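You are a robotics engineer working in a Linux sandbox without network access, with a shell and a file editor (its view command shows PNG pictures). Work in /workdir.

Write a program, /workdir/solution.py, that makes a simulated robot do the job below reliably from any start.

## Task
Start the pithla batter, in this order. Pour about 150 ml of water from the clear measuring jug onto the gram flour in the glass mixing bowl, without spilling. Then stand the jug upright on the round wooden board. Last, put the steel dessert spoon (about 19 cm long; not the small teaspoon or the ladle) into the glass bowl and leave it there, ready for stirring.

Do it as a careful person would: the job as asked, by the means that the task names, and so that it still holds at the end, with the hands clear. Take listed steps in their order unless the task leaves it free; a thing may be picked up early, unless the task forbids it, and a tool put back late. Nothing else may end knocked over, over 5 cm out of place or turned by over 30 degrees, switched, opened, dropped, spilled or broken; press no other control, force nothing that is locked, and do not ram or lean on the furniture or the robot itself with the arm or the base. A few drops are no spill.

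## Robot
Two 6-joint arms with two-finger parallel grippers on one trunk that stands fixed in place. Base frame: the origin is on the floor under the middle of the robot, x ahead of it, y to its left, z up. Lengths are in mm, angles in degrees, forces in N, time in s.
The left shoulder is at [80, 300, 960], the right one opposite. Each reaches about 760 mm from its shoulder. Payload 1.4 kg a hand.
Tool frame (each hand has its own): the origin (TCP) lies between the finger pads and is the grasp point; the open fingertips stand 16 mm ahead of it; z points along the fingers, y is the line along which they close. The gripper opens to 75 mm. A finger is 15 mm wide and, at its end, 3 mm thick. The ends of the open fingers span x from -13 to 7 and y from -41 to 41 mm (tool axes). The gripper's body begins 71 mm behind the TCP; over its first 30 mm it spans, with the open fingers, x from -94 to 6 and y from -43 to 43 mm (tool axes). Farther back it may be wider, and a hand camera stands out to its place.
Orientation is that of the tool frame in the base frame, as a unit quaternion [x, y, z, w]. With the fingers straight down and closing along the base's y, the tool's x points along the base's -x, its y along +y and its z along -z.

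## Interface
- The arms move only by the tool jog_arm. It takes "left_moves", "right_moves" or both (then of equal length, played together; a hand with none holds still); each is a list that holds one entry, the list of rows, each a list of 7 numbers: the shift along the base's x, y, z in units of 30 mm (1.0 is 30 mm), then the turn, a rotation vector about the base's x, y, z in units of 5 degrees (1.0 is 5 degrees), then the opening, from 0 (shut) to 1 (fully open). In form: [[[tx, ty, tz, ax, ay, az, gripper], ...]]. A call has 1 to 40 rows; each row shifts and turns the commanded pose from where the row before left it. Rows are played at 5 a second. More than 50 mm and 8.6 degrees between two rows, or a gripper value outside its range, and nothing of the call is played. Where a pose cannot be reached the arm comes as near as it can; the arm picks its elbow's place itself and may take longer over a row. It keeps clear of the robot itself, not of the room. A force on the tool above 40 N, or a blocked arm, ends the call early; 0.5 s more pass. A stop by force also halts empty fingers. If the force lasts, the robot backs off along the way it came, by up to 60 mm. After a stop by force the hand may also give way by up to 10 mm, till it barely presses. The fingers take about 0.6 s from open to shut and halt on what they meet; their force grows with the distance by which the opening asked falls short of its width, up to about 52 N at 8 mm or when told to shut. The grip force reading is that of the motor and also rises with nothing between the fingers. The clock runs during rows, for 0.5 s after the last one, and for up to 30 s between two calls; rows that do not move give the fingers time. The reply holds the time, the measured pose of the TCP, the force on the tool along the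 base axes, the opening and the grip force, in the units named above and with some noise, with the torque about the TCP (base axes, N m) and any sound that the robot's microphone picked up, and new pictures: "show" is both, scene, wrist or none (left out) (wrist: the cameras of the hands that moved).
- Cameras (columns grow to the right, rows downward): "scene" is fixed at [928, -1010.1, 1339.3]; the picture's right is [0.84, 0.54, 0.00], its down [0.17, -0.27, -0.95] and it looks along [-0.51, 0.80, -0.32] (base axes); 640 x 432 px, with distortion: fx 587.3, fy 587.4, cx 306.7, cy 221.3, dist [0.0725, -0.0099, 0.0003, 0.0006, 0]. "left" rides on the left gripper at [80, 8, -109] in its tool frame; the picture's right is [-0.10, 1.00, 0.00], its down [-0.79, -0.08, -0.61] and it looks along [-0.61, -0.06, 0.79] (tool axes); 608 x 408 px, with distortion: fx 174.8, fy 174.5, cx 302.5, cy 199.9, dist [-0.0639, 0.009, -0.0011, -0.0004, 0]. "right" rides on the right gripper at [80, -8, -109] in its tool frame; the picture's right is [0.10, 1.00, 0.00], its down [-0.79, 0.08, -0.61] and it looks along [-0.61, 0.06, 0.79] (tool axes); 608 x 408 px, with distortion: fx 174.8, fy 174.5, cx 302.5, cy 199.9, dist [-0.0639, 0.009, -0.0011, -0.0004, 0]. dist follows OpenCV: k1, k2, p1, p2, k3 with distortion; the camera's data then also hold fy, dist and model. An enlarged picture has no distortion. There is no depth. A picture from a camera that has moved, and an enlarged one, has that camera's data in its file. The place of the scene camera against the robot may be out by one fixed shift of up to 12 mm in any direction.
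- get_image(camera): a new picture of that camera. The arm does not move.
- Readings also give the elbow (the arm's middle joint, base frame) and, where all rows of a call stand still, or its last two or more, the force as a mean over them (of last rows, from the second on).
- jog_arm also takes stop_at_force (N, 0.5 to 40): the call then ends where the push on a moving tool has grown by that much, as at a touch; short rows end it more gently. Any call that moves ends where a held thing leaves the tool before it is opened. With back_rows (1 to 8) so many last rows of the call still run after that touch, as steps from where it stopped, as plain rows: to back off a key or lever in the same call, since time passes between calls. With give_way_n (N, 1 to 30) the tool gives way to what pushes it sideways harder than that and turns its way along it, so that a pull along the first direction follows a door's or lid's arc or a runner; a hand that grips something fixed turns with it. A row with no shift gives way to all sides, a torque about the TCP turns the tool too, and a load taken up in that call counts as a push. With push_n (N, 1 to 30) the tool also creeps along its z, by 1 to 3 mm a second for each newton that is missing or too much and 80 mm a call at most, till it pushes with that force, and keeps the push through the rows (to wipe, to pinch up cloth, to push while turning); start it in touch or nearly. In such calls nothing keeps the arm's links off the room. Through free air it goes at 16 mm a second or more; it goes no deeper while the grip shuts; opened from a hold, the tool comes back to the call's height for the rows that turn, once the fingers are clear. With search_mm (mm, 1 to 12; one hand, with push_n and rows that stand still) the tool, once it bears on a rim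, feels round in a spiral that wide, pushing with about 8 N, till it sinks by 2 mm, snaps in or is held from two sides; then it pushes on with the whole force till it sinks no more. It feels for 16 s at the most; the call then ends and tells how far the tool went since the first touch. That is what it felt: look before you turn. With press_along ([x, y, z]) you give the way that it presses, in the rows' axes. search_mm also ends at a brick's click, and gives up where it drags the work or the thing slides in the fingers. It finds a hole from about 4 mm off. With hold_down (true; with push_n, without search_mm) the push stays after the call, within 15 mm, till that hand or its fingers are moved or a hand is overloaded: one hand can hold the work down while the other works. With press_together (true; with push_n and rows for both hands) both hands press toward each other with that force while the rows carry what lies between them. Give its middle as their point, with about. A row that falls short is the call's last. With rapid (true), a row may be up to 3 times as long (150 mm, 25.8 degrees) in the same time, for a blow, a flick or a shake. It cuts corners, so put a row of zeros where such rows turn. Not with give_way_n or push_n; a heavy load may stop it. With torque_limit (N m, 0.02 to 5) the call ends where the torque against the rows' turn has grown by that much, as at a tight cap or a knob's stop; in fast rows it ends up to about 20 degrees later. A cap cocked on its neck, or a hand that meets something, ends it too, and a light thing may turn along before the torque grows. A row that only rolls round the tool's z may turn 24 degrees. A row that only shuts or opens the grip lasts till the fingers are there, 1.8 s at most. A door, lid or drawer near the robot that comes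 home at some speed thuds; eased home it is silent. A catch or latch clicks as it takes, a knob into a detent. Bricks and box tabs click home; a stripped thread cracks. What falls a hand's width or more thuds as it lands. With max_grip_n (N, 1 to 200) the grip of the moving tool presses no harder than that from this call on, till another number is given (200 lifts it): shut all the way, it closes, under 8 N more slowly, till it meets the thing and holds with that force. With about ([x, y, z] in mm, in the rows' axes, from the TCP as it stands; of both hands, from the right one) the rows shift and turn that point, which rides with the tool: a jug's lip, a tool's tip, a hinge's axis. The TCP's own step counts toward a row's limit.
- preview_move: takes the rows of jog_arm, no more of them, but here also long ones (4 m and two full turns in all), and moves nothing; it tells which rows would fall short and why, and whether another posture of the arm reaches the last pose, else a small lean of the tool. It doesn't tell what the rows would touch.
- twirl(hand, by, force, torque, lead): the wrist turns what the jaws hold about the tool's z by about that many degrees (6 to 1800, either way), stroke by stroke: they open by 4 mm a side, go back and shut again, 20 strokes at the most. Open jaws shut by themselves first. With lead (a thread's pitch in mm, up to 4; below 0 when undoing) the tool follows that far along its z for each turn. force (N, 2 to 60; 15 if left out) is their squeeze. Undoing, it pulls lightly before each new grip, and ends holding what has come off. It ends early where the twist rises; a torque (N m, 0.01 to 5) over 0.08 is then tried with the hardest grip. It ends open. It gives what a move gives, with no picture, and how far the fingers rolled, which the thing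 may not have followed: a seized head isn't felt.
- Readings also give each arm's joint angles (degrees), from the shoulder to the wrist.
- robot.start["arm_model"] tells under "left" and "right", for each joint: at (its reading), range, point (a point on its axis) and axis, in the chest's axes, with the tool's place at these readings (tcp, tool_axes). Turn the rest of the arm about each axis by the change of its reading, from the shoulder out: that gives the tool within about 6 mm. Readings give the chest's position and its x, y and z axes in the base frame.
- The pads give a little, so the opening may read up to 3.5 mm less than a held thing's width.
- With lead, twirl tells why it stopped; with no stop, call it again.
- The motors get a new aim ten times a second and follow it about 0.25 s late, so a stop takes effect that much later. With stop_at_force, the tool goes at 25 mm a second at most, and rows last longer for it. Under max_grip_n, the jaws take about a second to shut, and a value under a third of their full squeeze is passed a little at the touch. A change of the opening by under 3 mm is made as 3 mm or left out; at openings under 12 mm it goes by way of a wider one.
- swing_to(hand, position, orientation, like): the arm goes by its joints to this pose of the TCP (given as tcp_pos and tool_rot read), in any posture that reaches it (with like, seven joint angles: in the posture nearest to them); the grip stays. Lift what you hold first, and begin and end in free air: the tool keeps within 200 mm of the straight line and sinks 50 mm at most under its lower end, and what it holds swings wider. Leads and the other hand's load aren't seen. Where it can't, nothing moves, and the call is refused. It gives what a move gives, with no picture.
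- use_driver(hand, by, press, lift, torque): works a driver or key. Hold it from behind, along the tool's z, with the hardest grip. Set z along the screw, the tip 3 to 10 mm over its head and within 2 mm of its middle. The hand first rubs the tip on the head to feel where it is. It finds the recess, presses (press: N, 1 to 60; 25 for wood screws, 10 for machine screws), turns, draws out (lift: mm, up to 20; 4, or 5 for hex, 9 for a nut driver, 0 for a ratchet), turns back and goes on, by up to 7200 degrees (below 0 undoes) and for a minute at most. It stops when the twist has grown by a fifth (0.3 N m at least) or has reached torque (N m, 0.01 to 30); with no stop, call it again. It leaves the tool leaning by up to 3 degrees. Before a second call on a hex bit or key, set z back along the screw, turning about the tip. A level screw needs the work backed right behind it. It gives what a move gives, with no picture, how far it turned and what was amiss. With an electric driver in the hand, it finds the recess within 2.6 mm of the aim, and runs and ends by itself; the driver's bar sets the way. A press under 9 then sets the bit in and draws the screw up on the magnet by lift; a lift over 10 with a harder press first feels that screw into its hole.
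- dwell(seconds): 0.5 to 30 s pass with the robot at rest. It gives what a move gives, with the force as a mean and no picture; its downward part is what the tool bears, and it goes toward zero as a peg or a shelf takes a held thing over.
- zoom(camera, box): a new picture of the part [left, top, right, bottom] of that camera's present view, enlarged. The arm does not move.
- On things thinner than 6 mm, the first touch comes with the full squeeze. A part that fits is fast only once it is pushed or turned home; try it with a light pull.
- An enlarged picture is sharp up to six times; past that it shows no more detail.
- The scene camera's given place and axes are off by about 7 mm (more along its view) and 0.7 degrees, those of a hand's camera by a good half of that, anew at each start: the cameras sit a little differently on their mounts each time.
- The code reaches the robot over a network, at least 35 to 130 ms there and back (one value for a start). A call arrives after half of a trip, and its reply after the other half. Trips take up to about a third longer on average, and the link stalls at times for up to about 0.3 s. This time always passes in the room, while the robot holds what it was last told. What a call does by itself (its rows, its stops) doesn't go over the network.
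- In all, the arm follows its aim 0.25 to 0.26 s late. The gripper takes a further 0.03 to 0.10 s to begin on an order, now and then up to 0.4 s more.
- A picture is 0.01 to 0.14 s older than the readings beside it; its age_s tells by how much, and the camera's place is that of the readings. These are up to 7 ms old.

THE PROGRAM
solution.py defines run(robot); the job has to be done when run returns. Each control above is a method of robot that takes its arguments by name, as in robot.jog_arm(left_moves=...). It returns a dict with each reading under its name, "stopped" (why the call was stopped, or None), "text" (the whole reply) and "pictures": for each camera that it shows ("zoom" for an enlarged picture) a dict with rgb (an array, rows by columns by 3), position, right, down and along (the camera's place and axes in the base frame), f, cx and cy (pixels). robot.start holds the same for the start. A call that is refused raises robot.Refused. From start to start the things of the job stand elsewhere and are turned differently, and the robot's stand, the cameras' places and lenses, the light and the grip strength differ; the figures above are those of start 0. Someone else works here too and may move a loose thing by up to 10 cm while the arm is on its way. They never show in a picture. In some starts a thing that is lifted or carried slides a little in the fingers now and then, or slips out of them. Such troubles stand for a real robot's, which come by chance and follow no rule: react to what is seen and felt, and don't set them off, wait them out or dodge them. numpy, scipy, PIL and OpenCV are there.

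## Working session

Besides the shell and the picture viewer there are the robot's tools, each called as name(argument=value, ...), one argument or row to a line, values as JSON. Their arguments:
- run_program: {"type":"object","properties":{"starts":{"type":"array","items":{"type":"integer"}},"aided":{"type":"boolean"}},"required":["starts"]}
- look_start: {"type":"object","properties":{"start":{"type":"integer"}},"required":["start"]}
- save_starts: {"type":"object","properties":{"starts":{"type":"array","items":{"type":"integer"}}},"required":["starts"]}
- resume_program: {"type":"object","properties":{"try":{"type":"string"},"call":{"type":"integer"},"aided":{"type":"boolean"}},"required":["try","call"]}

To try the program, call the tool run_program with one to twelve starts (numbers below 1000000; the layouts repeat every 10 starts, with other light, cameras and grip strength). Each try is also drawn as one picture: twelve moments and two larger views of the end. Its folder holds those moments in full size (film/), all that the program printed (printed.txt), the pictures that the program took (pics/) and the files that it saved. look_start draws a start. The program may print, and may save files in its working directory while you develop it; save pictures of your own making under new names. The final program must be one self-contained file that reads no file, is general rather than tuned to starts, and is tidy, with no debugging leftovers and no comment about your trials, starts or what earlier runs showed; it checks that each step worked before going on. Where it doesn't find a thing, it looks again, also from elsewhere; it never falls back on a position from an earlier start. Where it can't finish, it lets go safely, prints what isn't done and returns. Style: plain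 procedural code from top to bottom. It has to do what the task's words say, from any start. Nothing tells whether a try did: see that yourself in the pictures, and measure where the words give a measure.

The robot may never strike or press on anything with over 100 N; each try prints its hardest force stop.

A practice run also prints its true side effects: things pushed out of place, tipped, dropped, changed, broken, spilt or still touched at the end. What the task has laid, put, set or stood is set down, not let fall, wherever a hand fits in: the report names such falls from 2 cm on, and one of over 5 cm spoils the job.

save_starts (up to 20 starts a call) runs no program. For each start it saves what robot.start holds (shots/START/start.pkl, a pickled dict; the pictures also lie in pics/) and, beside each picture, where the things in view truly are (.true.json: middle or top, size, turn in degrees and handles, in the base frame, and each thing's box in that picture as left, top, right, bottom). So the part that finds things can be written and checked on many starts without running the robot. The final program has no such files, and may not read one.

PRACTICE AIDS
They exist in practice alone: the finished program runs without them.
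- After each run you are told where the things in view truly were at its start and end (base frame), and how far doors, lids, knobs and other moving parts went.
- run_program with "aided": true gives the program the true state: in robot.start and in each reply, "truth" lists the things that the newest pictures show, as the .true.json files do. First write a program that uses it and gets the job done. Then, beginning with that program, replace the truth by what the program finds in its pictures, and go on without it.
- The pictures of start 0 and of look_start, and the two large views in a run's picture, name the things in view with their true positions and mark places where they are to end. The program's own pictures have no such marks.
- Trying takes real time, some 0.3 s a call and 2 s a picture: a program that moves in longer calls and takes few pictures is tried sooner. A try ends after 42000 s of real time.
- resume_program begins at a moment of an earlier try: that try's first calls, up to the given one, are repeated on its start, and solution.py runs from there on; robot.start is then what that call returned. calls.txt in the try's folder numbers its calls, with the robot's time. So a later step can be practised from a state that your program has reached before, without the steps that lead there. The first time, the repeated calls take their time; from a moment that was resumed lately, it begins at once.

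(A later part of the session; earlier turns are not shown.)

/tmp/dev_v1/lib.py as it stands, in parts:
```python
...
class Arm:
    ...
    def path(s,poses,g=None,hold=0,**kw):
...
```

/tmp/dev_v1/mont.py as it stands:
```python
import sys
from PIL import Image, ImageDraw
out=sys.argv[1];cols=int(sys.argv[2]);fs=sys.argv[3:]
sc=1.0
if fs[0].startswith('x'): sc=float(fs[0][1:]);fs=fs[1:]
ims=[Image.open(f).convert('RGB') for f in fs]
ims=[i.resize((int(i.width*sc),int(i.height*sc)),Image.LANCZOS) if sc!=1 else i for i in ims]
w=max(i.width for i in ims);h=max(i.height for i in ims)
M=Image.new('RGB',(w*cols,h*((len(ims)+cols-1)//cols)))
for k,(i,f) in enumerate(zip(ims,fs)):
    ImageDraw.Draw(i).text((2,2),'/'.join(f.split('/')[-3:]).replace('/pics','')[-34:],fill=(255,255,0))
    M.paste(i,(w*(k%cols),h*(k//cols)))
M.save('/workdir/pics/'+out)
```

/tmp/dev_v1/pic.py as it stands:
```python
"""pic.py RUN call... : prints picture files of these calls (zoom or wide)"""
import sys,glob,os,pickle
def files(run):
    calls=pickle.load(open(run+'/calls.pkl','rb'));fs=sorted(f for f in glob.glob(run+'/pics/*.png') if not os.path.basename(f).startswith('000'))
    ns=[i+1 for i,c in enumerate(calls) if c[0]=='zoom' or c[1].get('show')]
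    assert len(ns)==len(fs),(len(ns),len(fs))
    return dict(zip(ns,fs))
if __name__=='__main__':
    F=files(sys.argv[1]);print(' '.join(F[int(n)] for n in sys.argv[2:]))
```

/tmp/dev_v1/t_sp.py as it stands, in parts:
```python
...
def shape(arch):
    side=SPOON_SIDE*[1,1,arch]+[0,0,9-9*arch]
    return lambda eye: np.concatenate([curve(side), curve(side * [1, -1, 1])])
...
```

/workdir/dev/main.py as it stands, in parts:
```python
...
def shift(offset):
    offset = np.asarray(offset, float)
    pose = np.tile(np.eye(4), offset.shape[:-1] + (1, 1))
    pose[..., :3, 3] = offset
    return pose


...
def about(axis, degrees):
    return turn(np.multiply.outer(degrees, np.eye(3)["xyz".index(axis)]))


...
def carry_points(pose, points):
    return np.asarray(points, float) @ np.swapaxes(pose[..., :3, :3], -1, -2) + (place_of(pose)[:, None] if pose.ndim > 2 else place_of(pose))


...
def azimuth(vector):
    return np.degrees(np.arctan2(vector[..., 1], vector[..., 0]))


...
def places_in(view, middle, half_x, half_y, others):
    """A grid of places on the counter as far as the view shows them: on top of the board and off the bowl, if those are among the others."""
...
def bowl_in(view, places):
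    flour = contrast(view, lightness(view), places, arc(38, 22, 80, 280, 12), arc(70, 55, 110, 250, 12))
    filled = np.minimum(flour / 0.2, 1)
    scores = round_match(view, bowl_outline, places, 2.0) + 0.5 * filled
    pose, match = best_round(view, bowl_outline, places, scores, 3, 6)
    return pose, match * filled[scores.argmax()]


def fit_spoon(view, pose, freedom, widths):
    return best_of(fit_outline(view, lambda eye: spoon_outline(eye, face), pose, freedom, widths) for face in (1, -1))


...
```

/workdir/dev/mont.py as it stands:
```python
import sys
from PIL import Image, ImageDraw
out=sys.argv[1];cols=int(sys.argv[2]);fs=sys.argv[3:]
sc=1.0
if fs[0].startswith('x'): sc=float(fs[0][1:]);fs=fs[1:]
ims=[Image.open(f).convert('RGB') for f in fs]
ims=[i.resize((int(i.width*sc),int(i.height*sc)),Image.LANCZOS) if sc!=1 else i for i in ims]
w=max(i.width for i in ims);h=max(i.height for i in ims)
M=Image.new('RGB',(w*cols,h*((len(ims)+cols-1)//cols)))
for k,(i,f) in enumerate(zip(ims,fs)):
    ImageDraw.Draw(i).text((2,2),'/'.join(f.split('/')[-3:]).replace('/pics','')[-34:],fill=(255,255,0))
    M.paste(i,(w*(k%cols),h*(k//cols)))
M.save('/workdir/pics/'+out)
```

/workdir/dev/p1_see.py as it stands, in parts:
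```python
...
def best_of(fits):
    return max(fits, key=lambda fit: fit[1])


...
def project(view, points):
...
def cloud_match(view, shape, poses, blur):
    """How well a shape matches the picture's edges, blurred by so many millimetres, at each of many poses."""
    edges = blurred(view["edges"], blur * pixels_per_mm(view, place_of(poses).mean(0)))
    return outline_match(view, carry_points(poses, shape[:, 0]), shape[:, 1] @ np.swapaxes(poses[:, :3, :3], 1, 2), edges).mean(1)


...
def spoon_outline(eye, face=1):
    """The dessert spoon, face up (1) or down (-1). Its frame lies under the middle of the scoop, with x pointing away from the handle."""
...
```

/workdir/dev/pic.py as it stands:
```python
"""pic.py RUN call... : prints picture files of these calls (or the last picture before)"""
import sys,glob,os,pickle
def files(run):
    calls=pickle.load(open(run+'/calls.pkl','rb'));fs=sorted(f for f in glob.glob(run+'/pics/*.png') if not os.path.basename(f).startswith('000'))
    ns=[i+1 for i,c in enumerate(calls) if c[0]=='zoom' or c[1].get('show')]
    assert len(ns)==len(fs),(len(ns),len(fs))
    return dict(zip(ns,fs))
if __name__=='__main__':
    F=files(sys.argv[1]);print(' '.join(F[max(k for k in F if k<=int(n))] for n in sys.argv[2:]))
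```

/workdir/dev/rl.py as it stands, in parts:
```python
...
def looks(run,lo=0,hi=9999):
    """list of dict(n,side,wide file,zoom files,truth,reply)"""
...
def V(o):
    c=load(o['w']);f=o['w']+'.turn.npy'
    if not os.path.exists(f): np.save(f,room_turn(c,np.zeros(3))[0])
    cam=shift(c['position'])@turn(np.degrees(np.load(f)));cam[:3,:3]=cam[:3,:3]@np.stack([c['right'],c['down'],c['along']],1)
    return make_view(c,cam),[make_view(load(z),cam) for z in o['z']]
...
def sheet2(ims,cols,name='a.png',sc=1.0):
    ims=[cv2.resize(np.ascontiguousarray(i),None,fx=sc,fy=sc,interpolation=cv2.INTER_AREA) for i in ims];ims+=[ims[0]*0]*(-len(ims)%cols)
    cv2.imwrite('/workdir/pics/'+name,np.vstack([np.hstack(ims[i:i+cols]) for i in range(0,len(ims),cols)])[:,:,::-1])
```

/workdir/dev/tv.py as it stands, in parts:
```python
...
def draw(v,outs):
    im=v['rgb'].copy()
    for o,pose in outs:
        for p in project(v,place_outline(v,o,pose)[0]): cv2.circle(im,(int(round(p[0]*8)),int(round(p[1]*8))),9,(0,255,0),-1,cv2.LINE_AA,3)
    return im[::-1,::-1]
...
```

```bash
cd /workdir
python3 dev/mont.py a.png 4 x0.55 $(python3 dev/pic.py runs/013_start6 197 264) $(python3 dev/pic.py runs/013_start5 247 314) $(python3 dev/pic.py runs/013_start2 227 284) $(python3 dev/pic.py runs/013_start4 235 253)  $(python3 dev/pic.py runs/013_start6 232) $(python3 dev/pic.py runs/013_start5 289) $(python3 dev/pic.py runs/013_start2 255) $(python3 dev/pic.py runs/013_start4 388)
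```

```text
(no output)
```

View /workdir/pics/a.png

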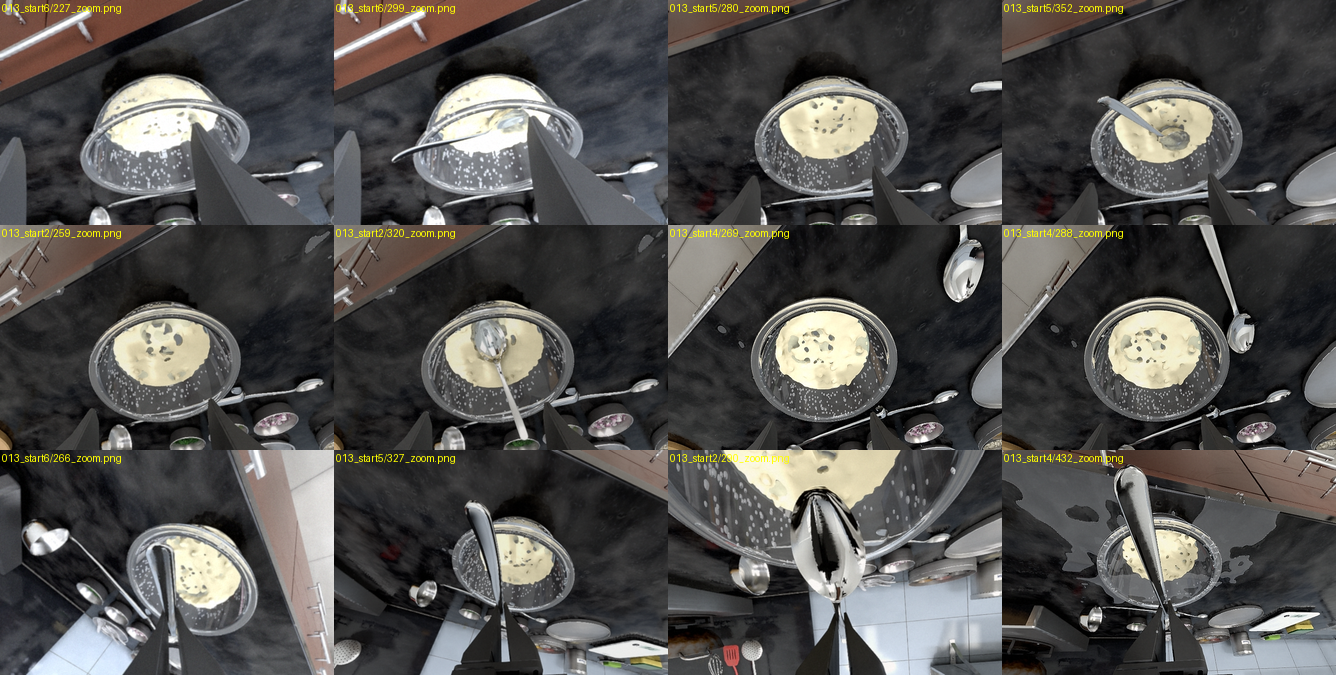

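```bash
cd /workdir/dev && cat > t_isin.py <<'EOF'
from rl import *
def spoon_over_flour(view, bowl):
    seen, _ = bowl_in(view, places_in(view, bowl, 24, 24, {}))
    rim = np.concatenate([arc(radius, height, count=720)[:, 0] for radius in range(76, 95, 2) for height in (74, 78, 82)])
    hidden = np.zeros(view["rgb"].shape[:2], np.uint8)
    cv2.polylines(hidden, project(view, carry_points(seen, rim)).astype(np.int32).reshape(-1, 720, 2), True, 1, 3)
    view = dict(view, edges=view["edges"] * (1 - hidden[..., None]))
    rests = np.array([shift([along, across, 15]) @ about("y", np.degrees(np.arctan2(66, along + np.sqrt(80 ** 2 - across ** 2))) - 2.7)
                      for along in range(-16, 41, 8) for across in range(-28, 29, 7)])
    trials = (seen @ about("z", np.arange(0, 360, 3.0))[:, None] @ rests).reshape(-1, 4, 4)
    scores = cloud_match(view, spoon_outline(None), trials, 1.0)
    return best_of(fit_spoon(view, trials[k], (4, 4, 4, 8, 2, 3), (2, 1.5, 1, 0.7)) for k in np.argsort(-scores)[:8]),seen
def items():
  for run in sorted(glob.glob('../runs/01[3-9]_start*')+glob.glob('../runs/02*_start*')):
    if not os.path.exists(run+'/log.txt'): continue
    L=looks(run)
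    for l in open(run+'/log.txt'):
        if 'SPOON_IS_IN' in l:
            o=[o for o in L if o['n']<=int(l.split()[0])][-1];yield run[8:],o
if __name__=='__main__':
  ims=[]
  for run,o in items():
    w,z=V(o);b=np.array([*o['truth']['glass mixing bowl']['centre'][:2],850.]);(p,m),seen=spoon_over_flour(z[0],b);inn=o['truth']['spoon']['centre'][2]>880
    print(run,o['n'],inn,'%.2f'%m,(np.linalg.inv(seen)@p)[:3,3],'az %.0f slope %.0f'%(azimuth(p[:3,0]),-np.degrees(np.arcsin(p[2,0]))))
    if inn or m>0.3: ims.append(draw(z[0],[(spoon_outline,p)]))
  sheet2(ims,3,sc=0.7)
EOF
python3 t_isin.py
```

```text
013_start1 201 False 0.34 [ 36.8 -32.   15.7] az -75 slope 25
013_start1 220 False 0.39 [42.3 22.1 15.8] az 64 slope 28
013_start2 225 False 0.30 [46.5 13.3 14.7] az -19 slope 27
013_start2 282 True 0.59 [-12.2   2.7  14.9] az 179 slope 32
013_start4 233 False 0.26 [  7.7 -46.6  20.7] az -68 slope 24
013_start4 251 False 0.26 [ 42.9 -17.5  16. ] az -52 slope 27
013_start4 267 False 0.26 [ 37.6 -35.3  19.6] az -75 slope 24
013_start4 283 False 0.25 [ 33.5 -35.8  15.7] az -14 slope 27
013_start4 307 False 0.27 [ 14.8 -40.1  17. ] az -91 slope 25
013_start4 362 False 0.26 [-24.6 -30.8  15.4] az -180 slope 32
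013_start5 245 False 0.30 [43.7 17.2 14.8] az -7 slope 27
013_start5 263 False 0.30 [47.2 17.6 18.9] az -6 slope 24
013_start5 312 True 0.48 [15.5  7.8 14.7] az 18 slope 31
013_start6 195 False 0.38 [-8.1 34.  16.5] az 166 slope 32
013_start6 262 True 0.53 [ 15.  -29.7  20.2] az 2 slope 34
```

```bash
cd /workdir && wc -l dev/p*.py && cat dev/build.sh
```

```text
  114 dev/p0_base.py
  252 dev/p1_see.py
  162 dev/p2_arm.py
  201 dev/p3_find.py
  263 dev/p4_jug.py
  131 dev/p5_spoon.py
   39 dev/p6_run.py
    9 dev/pic.py
 1171 total
cd /workdir/dev; cat p0_base.py p1_see.py p2_arm.py $(ls p3_*.py p4_*.py p5_*.py p6_*.py 2>/dev/null) > main.py; python3 -c "import main"
```

```bash
cd /workdir && cat dev/p0_base.py dev/p1*.py
```

```text
import itertools

import cv2
import numpy as np
from scipy.spatial.transform import Rotation

UP = np.array([0.0, 0.0, 1.0])
COUNTER = 850.0
JUG_RIM, JUG_FLOOR = 144.0, 3.9
BOWL_RADIUS = 92.0
BOARD_TOP, BOARD_RADIUS = 22.0, 115.0
TICKS = (20.2, 36.0, 51.1, 65.9, 79.7, 93.2, 106.2, 119.0)  # heights of the scale's marks, 125 ml apart
SPOUT = np.array([-71.0, 0.0, JUG_RIM])
KEPT = (82, 146, 256, 363, 483, 595, 800)  # the millilitres that stay in the jug at these tilts
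KEPT_TILT = (70.4, 66.5, 61.3, 56.5, 51.4, 46.4, 36.0)
ML_PER_DEGREE = 24.5  # of the tilt as the arm reads it
WANTED, ENOUGH = 150.0, 141.0
CARRY = 95.0
UPPER_ARM, FOREARM, WRIST, HAND, HAND_OFFSET, ELBOW_ZERO = 264.0, 252.2, 73.8, 166.6, 43.2, 13.76
JOINT_LOW = np.array([-148, -88, 2, -88, 2, -118.0])
JOINT_HIGH = np.array([173, 118, 175, 88, 178, 118.0])


# Geometry. A pose is a 4 x 4 matrix, or an array of them.

def unit(v):
    return v / np.linalg.norm(v, axis=-1, keepdims=True)


def shift(offset):
    offset = np.asarray(offset, float)
    pose = np.tile(np.eye(4), offset.shape[:-1] + (1, 1))
    pose[..., :3, 3] = offset
    return pose


def turn(vector):
    """The rotation by a rotation vector in degrees."""
    vector = np.asarray(vector, float)
    pose = np.tile(np.eye(4), vector.shape[:-1] + (1, 1))
    pose[..., :3, :3] = Rotation.from_rotvec(np.radians(vector).reshape(-1, 3)).as_matrix().reshape(vector.shape + (3,))
    return pose


def about(axis, degrees):
    return turn(np.multiply.outer(degrees, np.eye(3)["xyz".index(axis)]))


def place_of(pose):
    return pose[..., :3, 3]


def carry_points(pose, points):
    return np.asarray(points, float) @ np.swapaxes(pose[..., :3, :3], -1, -2) + (place_of(pose)[:, None] if pose.ndim > 2 else place_of(pose))


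def flat_distance(points, point):
    return np.linalg.norm((points - point)[..., :2], axis=-1)


def azimuth(vector):
    return np.degrees(np.arctan2(vector[..., 1], vector[..., 0]))


def heading(degrees):
    return about("z", degrees)[..., :3, 0]


def pointing(bearing, pitch):
    """The attitude of a hand whose fingers point toward a bearing, pitched below the horizontal."""
    return about("z", bearing) @ about("y", 90.0 + pitch)


def difference(start, end):
    """The shift and the rotation vector in degrees that lead from one pose to another."""
    return place_of(end) - place_of(start), np.degrees(Rotation.from_matrix(end[:3, :3] @ start[:3, :3].T).as_rotvec())


def stepped(pose, offset, rotation):
    return shift(place_of(pose) + offset) @ turn(rotation) @ shift(-place_of(pose)) @ pose


def straight(start, end, step=25.0, step_turn=5.0):
    offset, rotation = difference(start, end)
    count = int(max(np.linalg.norm(offset) / step, np.linalg.norm(rotation) / step_turn)) + 1
    share = np.arange(1, count + 1)[:, None] / count
    return stepped(start, share * offset, share * rotation)


def joints_for(arm, pose):
    """The joint angles for a pose of the hand, and how many degrees they keep from a limit (below 0: out of reach)."""
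    sign, fingers = arm["sign"], pose[..., :3, 2]
    wrist = place_of(pose) - HAND_OFFSET * pose[..., :3, 0] - HAND * fingers - arm["shoulder"]
    bearing = azimuth(wrist)
    ahead, normal = heading(bearing), heading(bearing + 90)
    pitch = np.arctan2(-fingers[..., 2], (fingers * ahead).sum(-1))
    out, up = np.hypot(wrist[..., 0], wrist[..., 1]) - 20 - WRIST * np.cos(pitch), wrist[..., 2] + WRIST * np.sin(pitch)
    stretch = (out ** 2 + up ** 2 - UPPER_ARM ** 2 - FOREARM ** 2) / (2 * UPPER_ARM * FOREARM)
    bend = np.arccos(np.clip(stretch, -1, 1))
    lean = np.arctan2(out, up) - np.arctan2(FOREARM * np.sin(bend), UPPER_ARM + FOREARM * np.cos(bend))
    unrolled = np.cross(normal, np.cos(pitch)[..., None] * ahead - np.sin(pitch)[..., None] * UP)
    roll = np.arctan2((pose[..., :3, 0] * np.cross(fingers, unrolled)).sum(-1), (pose[..., :3, 0] * unrolled).sum(-1))
    sideways = np.arcsin(np.clip((fingers * normal).sum(-1), -1, 1))
    joints = np.degrees(np.stack([-sign * np.radians(bearing), lean, bend, pitch - lean - bend, sign * sideways, -sign * roll], -1))
    joints += [0, 0, ELBOW_ZERO, 90 - ELBOW_ZERO, 90, 0]
    room = np.minimum(joints - JOINT_LOW, JOINT_HIGH - joints).min(-1)
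    return joints, np.minimum(room, np.where(stretch < 1, 0.5 * np.degrees(bend), 100 * (1 - stretch)))


def pose_for(arm, joints):
    sign, (swing, lean, elbow, wrist, sideways, roll) = arm["sign"], np.moveaxis(joints, -1, 0)
    return (shift(arm["shoulder"]) @ about("z", -sign * swing) @ shift([20, 0, 0]) @ about("y", lean) @ shift([0, 0, UPPER_ARM])
            @ about("y", elbow - ELBOW_ZERO) @ shift([0, 0, FOREARM]) @ about("y", wrist + ELBOW_ZERO) @ shift([0, 0, WRIST])
            @ about("x", -sign * (sideways - 90)) @ about("z", -sign * roll) @ shift([HAND_OFFSET, 0, HAND]))


# Pictures.

def best_of(fits):
    return max(fits, key=lambda fit: fit[1])


def best_places(places, scores, count, apart):
    """The indices of the best places that lie some way apart."""
    chosen, scores = [], scores.copy()
    while len(chosen) < count and scores.max() > -np.inf:
        chosen.append(scores.argmax())
        scores[np.linalg.norm(places - places[chosen[-1]], axis=1) < apart] = -np.inf
    return chosen


def room_lines(picture):
    """The long straight edges in a wide picture, but for the gripper's: the rays through their two ends, and their lengths in pixels."""
    focal, middle = 260.0, np.array([550.0, 360.0])
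    lens = np.array([[picture["f"], 0, picture["cx"]], [0, picture["fy"], picture["cy"]], [0, 0, 1]])
    flat = np.array([[focal, 0, middle[0]], [0, focal, middle[1]], [0, 0, 1]])
    map_x, map_y = cv2.initUndistortRectifyMap(lens, np.array(picture["dist"], float), None, flat, (1100, 720), cv2.CV_32FC1)
    grey = cv2.cvtColor(np.ascontiguousarray(picture["rgb"]), cv2.COLOR_RGB2GRAY).astype(np.float32)
    grey = np.clip(255 * (grey / max(np.percentile(grey, 98), 1)) ** 0.7, 0, 255).astype(np.uint8)
    level = cv2.remap(grey, map_x, map_y, cv2.INTER_CUBIC, borderMode=cv2.BORDER_REPLICATE)
    lines = cv2.createLineSegmentDetector(cv2.LSD_REFINE_STD, 0.8, 0.6, 1.0).detect(level)[0]
    if lines is None:
        raise RuntimeError("the camera showed nothing")
    ends = np.concatenate([(lines.reshape(-1, 2, 2) - middle) / focal, np.ones((len(lines), 2, 1))], 2)
    mid = ends.mean(1)
    length = focal * np.linalg.norm(ends[:, 0] - ends[:, 1], axis=1)
    col, row = (mid[:, :2] * focal + middle).astype(int).clip(0, [1099, 719]).T
    height, width = grey.shape
    inside = (np.abs(map_x[row, col] - width / 2) < width / 2 - 4) & (np.abs(map_y[row, col] - height / 2) < height / 2 - 4)
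    on_gripper = (mid[:, 1] > -0.25) & (np.abs(mid[:, 0] - 0.03) < np.minimum(0.95, 0.67 + mid[:, 1]))
    keep = (length > 32) & inside & ~on_gripper
    return ends[keep] @ np.stack([picture["right"], picture["down"], picture["along"]]), length[keep]


def room_turn(picture, expected):
    """The rotation vector in radians that makes the room's edges in a picture level, square and plumb, and its weight matrix."""
    def likely(rotation):
        return np.exp(-4 * (rotation ** 2).sum(-1) - 25 * ((rotation - expected) ** 2).sum(-1))

    ends, length = room_lines(picture)
    normal, reach = unit(np.cross(ends[:, 0], ends[:, 1])), np.sqrt(np.maximum(1 - unit(ends.mean(1)) ** 2, 0.05))
    noise, steps = np.radians(0.25) + 0.6 / length, np.radians(np.arange(-9, 9.1, 1.5))
    trials = np.stack(np.meshgrid(steps, steps, steps), -1).reshape(-1, 3)
    misfit = np.abs(np.einsum("kij,nj->kni", Rotation.from_rotvec(trials).as_matrix(), normal) / reach).min(2)
    votes = (np.exp(-0.5 * (misfit / (noise + np.radians(0.6))) ** 2) * length).sum(1)
    each, prior, fits = np.arange(len(length)), np.eye(3) / np.radians(4) ** 2, []
    for rotation in trials[best_places(trials, votes * likely(trials), 6, np.radians(2))]:
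        for slack in (0.4, 0.2, 0, 0, 0, 0):
            turned = normal @ Rotation.from_rotvec(rotation).as_matrix().T
            axis = np.abs(turned / reach).argmin(1)
            miss, spread = (turned / reach)[each, axis], noise + np.radians(slack)
            weight = 1 / spread ** 2 / (1 + (miss / spread) ** 2 / 2) ** 3
            slope = np.cross(turned, np.eye(3)[axis]) / reach[each, axis][:, None]
            sureness = slope.T @ (slope * weight[:, None])
            rotation = rotation - np.linalg.solve(sureness + prior, slope.T @ (weight * miss) + prior @ rotation)
        fits.append((rotation, likely(rotation) * (np.exp(-(miss / noise) ** 2) * length).sum(), sureness))
    rotation, _, sureness = best_of(fits)
    return rotation, sureness


def make_view(picture, camera):
    """A picture with its camera's true pose, and the directions of its edges as doubled-angle vectors."""
    image = np.sqrt(cv2.GaussianBlur(picture["rgb"].astype(np.float32), (0, 0), 1.0) + 8)
    gx, gy = cv2.Sobel(image, cv2.CV_32F, 1, 0), cv2.Sobel(image, cv2.CV_32F, 0, 1)
    energy = (gx * gx + gy * gy).sum(2)
    edges = np.dstack([(gx * gx - gy * gy).sum(2), (2 * gx * gy).sum(2)]) / (energy + 3 * np.percentile(energy, 40) + 0.3)[..., None]
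    return {"rgb": picture["rgb"], "edges": edges.astype(np.float32), "eye": place_of(camera), "axes": camera[:3, :3], "f": picture["f"],
            "fy": picture.get("fy", picture["f"]), "cx": picture["cx"], "cy": picture["cy"], "dist": picture.get("dist")}


def project(view, points):
    local = (points - view["eye"]) @ view["axes"]
    depth = np.maximum(local[..., 2], 1e-3)
    x, y = np.clip(local[..., 0] / depth, -3, 3), np.clip(local[..., 1] / depth, -3, 3)
    if view["dist"] is not None:
        k1, k2, p1, p2, _ = view["dist"]
        r2 = x * x + y * y
        gain = 1 + k1 * r2 + k2 * r2 * r2
        x, y = x * gain + 2 * p1 * x * y + p2 * (r2 + 2 * x * x), y * gain + p1 * (r2 + 2 * y * y) + 2 * p2 * x * y
    return np.stack([view["f"] * x + view["cx"], view["fy"] * y + view["cy"]], -1)


def pixels_per_mm(view, point):
    return view["f"] / max((point - view["eye"]) @ view["axes"][:, 2], 1.0)


def sample(image, pixels):
    flat = pixels.reshape(-1, 2).astype(np.float32)
    padded = np.concatenate([flat, np.zeros((-len(flat) % 1024, 2), np.float32)]).reshape(-1, 1024, 2)
    values = cv2.remap(image, padded, None, cv2.INTER_LINEAR)
    return values.reshape((-1,) + image.shape[2:])[:len(flat)].reshape(pixels.shape[:-1] + image.shape[2:])


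def blurred(image, sigma):
    return cv2.GaussianBlur(image, (0, 0), sigma) if sigma > 0.3 else image


def edge_match(edges, pixels, along):
    """How well (-1 to 1) the picture's edges at these pixels run in the given directions."""
    found = sample(edges, pixels)
    return found[..., 0] * (along[..., 1] ** 2 - along[..., 0] ** 2) - 2 * found[..., 1] * along[..., 0] * along[..., 1]


def outline_match(view, points, tangents, edges=None):
    pixels = project(view, points)
    return edge_match(view["edges"] if edges is None else edges, pixels, unit(project(view, points + tangents) - pixels + 1e-9))


def place_outline(view, outline, pose):
    shape = outline((view["eye"] - place_of(pose)) @ pose[:3, :3])
    return carry_points(pose, shape[:, 0]), shape[:, 1] @ pose[:3, :3].T


def cloud_match(view, shape, poses, blur):
    """How well a shape matches the picture's edges, blurred by so many millimetres, at each of many poses."""
    edges = blurred(view["edges"], blur * pixels_per_mm(view, place_of(poses).mean(0)))
    return outline_match(view, carry_points(poses, shape[:, 0]), shape[:, 1] @ np.swapaxes(poses[:, :3, :3], 1, 2), edges).mean(1)


def fit_outline(view, outline, pose, freedom, widths):
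    """Draws an outline at a pose onto the picture's edges, by ever narrower searches; gives the new pose and how well it matches.
    Freedom is how far it may shift (mm) and turn (degrees) on each of its own axes."""
    spread, moved = np.array(freedom) + 1e-6, np.zeros(6)
    for width in widths:
        points, tangents = place_outline(view, outline, pose)
        centre = points.mean(0)
        pixels = project(view, points)
        along = unit(project(view, points + tangents) - pixels + 1e-9)
        normal = along[:, ::-1] * [-1, 1]
        frame = pose[:3, :3]
        pull = np.stack([((project(view, points + axis) - pixels) * normal).sum(1) for axis in frame.T], 1)
        slope = np.concatenate([pull, np.radians(np.cross((points - centre) @ frame, pull))], 1)
        sigma = max(width * pixels_per_mm(view, centre), 1.2)
        offsets = np.linspace(-3.5, 3.5, 43) * sigma
        profile = np.maximum(edge_match(view["edges"], pixels[:, None] + offsets[:, None] * normal[:, None], along[:, None]), 0) ** 3
        step = np.zeros(6)
        for _ in range(6):
            support = profile * np.exp(-0.5 * ((offsets - (slope @ step)[:, None]) / sigma) ** 2)
            total = support.sum(1) + 1e-9
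            weight = total / (total + 2.0) / sigma ** 2
            step = np.linalg.solve(slope.T @ (slope * weight[:, None]) + np.diag(spread ** -2),
                                   slope.T @ (weight * (support @ offsets) / total) - moved / spread ** 2)
        moved += step
        pose = shift(centre + frame @ step[:3]) @ turn(frame @ step[3:]) @ shift(-centre) @ pose
    return pose, outline_match(view, *place_outline(view, outline, pose)).mean()


# The shapes of the things, each in its own frame: points with their tangents, as seen from an eye.

def curve(points):
    return np.stack([points, unit(np.gradient(points, axis=-2))], -2)


def arc(radius, height, first=0.0, last=360.0, count=48):
    angle = np.radians(first + (last - first) * (np.arange(count) + 0.5) / count)
    return curve(np.stack(np.broadcast_arrays(radius * np.cos(angle), radius * np.sin(angle), height), -1))


def finger_outline(eye):
    """The ends of the open fingers, in the hand's frame."""
    inner = np.array([[-8, -10, -12.4, -15.8, -20, -23.8, -27.6, -32.7], [37.5] * 8, [14, 12, 9, 5, 0, -6, -12, -20]]).T
    outer = np.array([[6] * 8, [39.6, 40.5, 41.6, 42.9, 45.1, 48, 50.9, 53.8], [6, 1, -5, -12, -19, -26, -33, -40]]).T
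    tip = np.array([[3, 38.8, 16], [3, 39.8, 16]])
    return np.concatenate([curve(edge * [1, side, 1]) for edge in (inner, outer, tip) for side in (-1, 1)])


def jug_wall(height):
    return 50.5 + 0.059 * height


def jug_body(eye, count):
    """The jug's two sides and the near half of its foot. The jug's x points to its handle."""
    facing = azimuth(eye)
    half = np.degrees(np.arccos(min(jug_wall(eye[2]) / max(np.hypot(eye[0], eye[1]), 1), 0.95)))
    heights = np.linspace(6, 112, count)
    sides = [curve(np.outer(jug_wall(heights), heading(facing + side * half)) + np.outer(heights, UP)) for side in (-1, 1)]
    return np.concatenate(sides + [arc(49.5, 2.2, facing - half, facing + half, count + 4)])


def jug_rim():
    from_spout = np.abs(5 * np.arange(72) - 177.5)
    return arc(58.6 + 11.7 * np.exp(-(from_spout / 18.3) ** 2), JUG_RIM, count=72)


def jug_handle(eye):
    """The hook-shaped handle, a flat bar."""
    bend = [(64, 132.5), (71, 132.5), (79, 132.5), (86, 130), (92, 123.5), (95.7, 115.5)]
    spine = np.array([[x, 0, z] for x, z in bend + list(zip(np.linspace(95.7, 93, 10), np.linspace(105, 35, 10)))])
    along = unit(np.gradient(spine, axis=0))
    across = unit(np.cross(along, eye - spine))
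    flat = np.cross(along, [0, 1, 0])
    wide, thick = 11.0 * across[:, 1:2], 5.5 * (across * flat).sum(1, keepdims=True)
    offset = (wide * [0, 11.0, 0] + 5.5 * thick * flat) / np.hypot(wide, thick)
    angle = np.radians(np.linspace(20, 160, 5))[:, None]
    end = spine[-1] + offset[-1] * np.cos(angle) - 10 * UP * np.sin(angle)
    return np.concatenate([curve(spine + offset), curve(spine - offset), curve(end)])


def jug_ticks():
    return np.concatenate([arc(jug_wall(z), z, -111.5, -94 if k % 2 else -101.5, 5 if k % 2 else 3) for k, z in enumerate(TICKS)])


def jug_print():
    """Points on the red scale and its numbers."""
    numbers = [arc(jug_wall(z), z + rise, -91, -77.5, 3) for z in TICKS[1::2] for rise in (-1.5, 1.5)]
    return np.concatenate([jug_ticks()] + numbers)[:, 0]


def jug_round(eye):
    return np.concatenate([arc(58.6, JUG_RIM), jug_body(eye, 12)])


def jug_outline(eye):
    return np.concatenate([jug_rim(), jug_body(eye, 20), jug_handle(eye), jug_ticks()])


def water_line(level, up):
    """Where the water meets the wall if it stands at these levels on the jug's axis; up is the plumb line in the jug's frame."""
    slope = heading(3.75 * np.arange(96) + 1.875) @ up / up[2]
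    height = (level[:, None] - 47.8 * slope) / (1 + 0.062 * slope)
    return arc(47.8 + 0.062 * height, height, count=96)


def bowl_outline(eye):
    return np.concatenate([arc(91.0, 79.0), arc(79.5, 80.0)])


def board_outline(eye):
    facing = azimuth(eye)
    return np.concatenate([arc(113.5, 22.0, facing + 80, facing + 280, 36), arc(114.0, 2.0, facing - 70, facing + 70, 20)])


def spoon_outline(eye, face=1):
    """The dessert spoon, face up (1) or down (-1). Its frame lies under the middle of the scoop, with x pointing away from the handle."""
    side = np.array([[-157.5, -156, -152, -143, -128, -113, -98, -83, -68, -53, -41, -33, -27, -19, -9, 1, 11, 20, 27, 30.5, 31.5],
                     [0, 3.8, 6.1, 6, 5.9, 5.7, 5.1, 4.2, 3.5, 2.8, 2.6, 3.9, 8.8, 15.7, 19.5, 20.3, 18.1, 14.6, 9.8, 3.1, 0],
                     [4.6, 4.6, 4.6, 4.6, 5.1, 6.5, 8.6, 10.9, 13.1, 14.7, 15.4, 15.1, 14.1, 13, 12.3, 12.1, 12.3, 12.8, 13, 13, 13]]).T
    side[:, 2] = 9 + face * (side[:, 2] - 9)
    return np.concatenate([curve(side), curve(side * [1, -1, 1])])


def spoon_marks():
    """Pairs of a point on the spoon and a point on the counter next to it: eight along each side, then three at the ends."""
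    along = ((-148, 0, 15), (-128, 0, 15), (-108, 0, 15), (-88, 0, 14), (-68, 0, 14), (-48, 0, 14), (-10, 9, 30), (10, 9, 28))
    sides = [[(x, on * side), (x, off * side)] for side in (-1, 1) for x, on, off in along]
    return np.array(sides + [[(-148, 0), (-174, 0)], [(-148, 0), (-184, 0)], [(18, 0), (46, 0)]], float)
```

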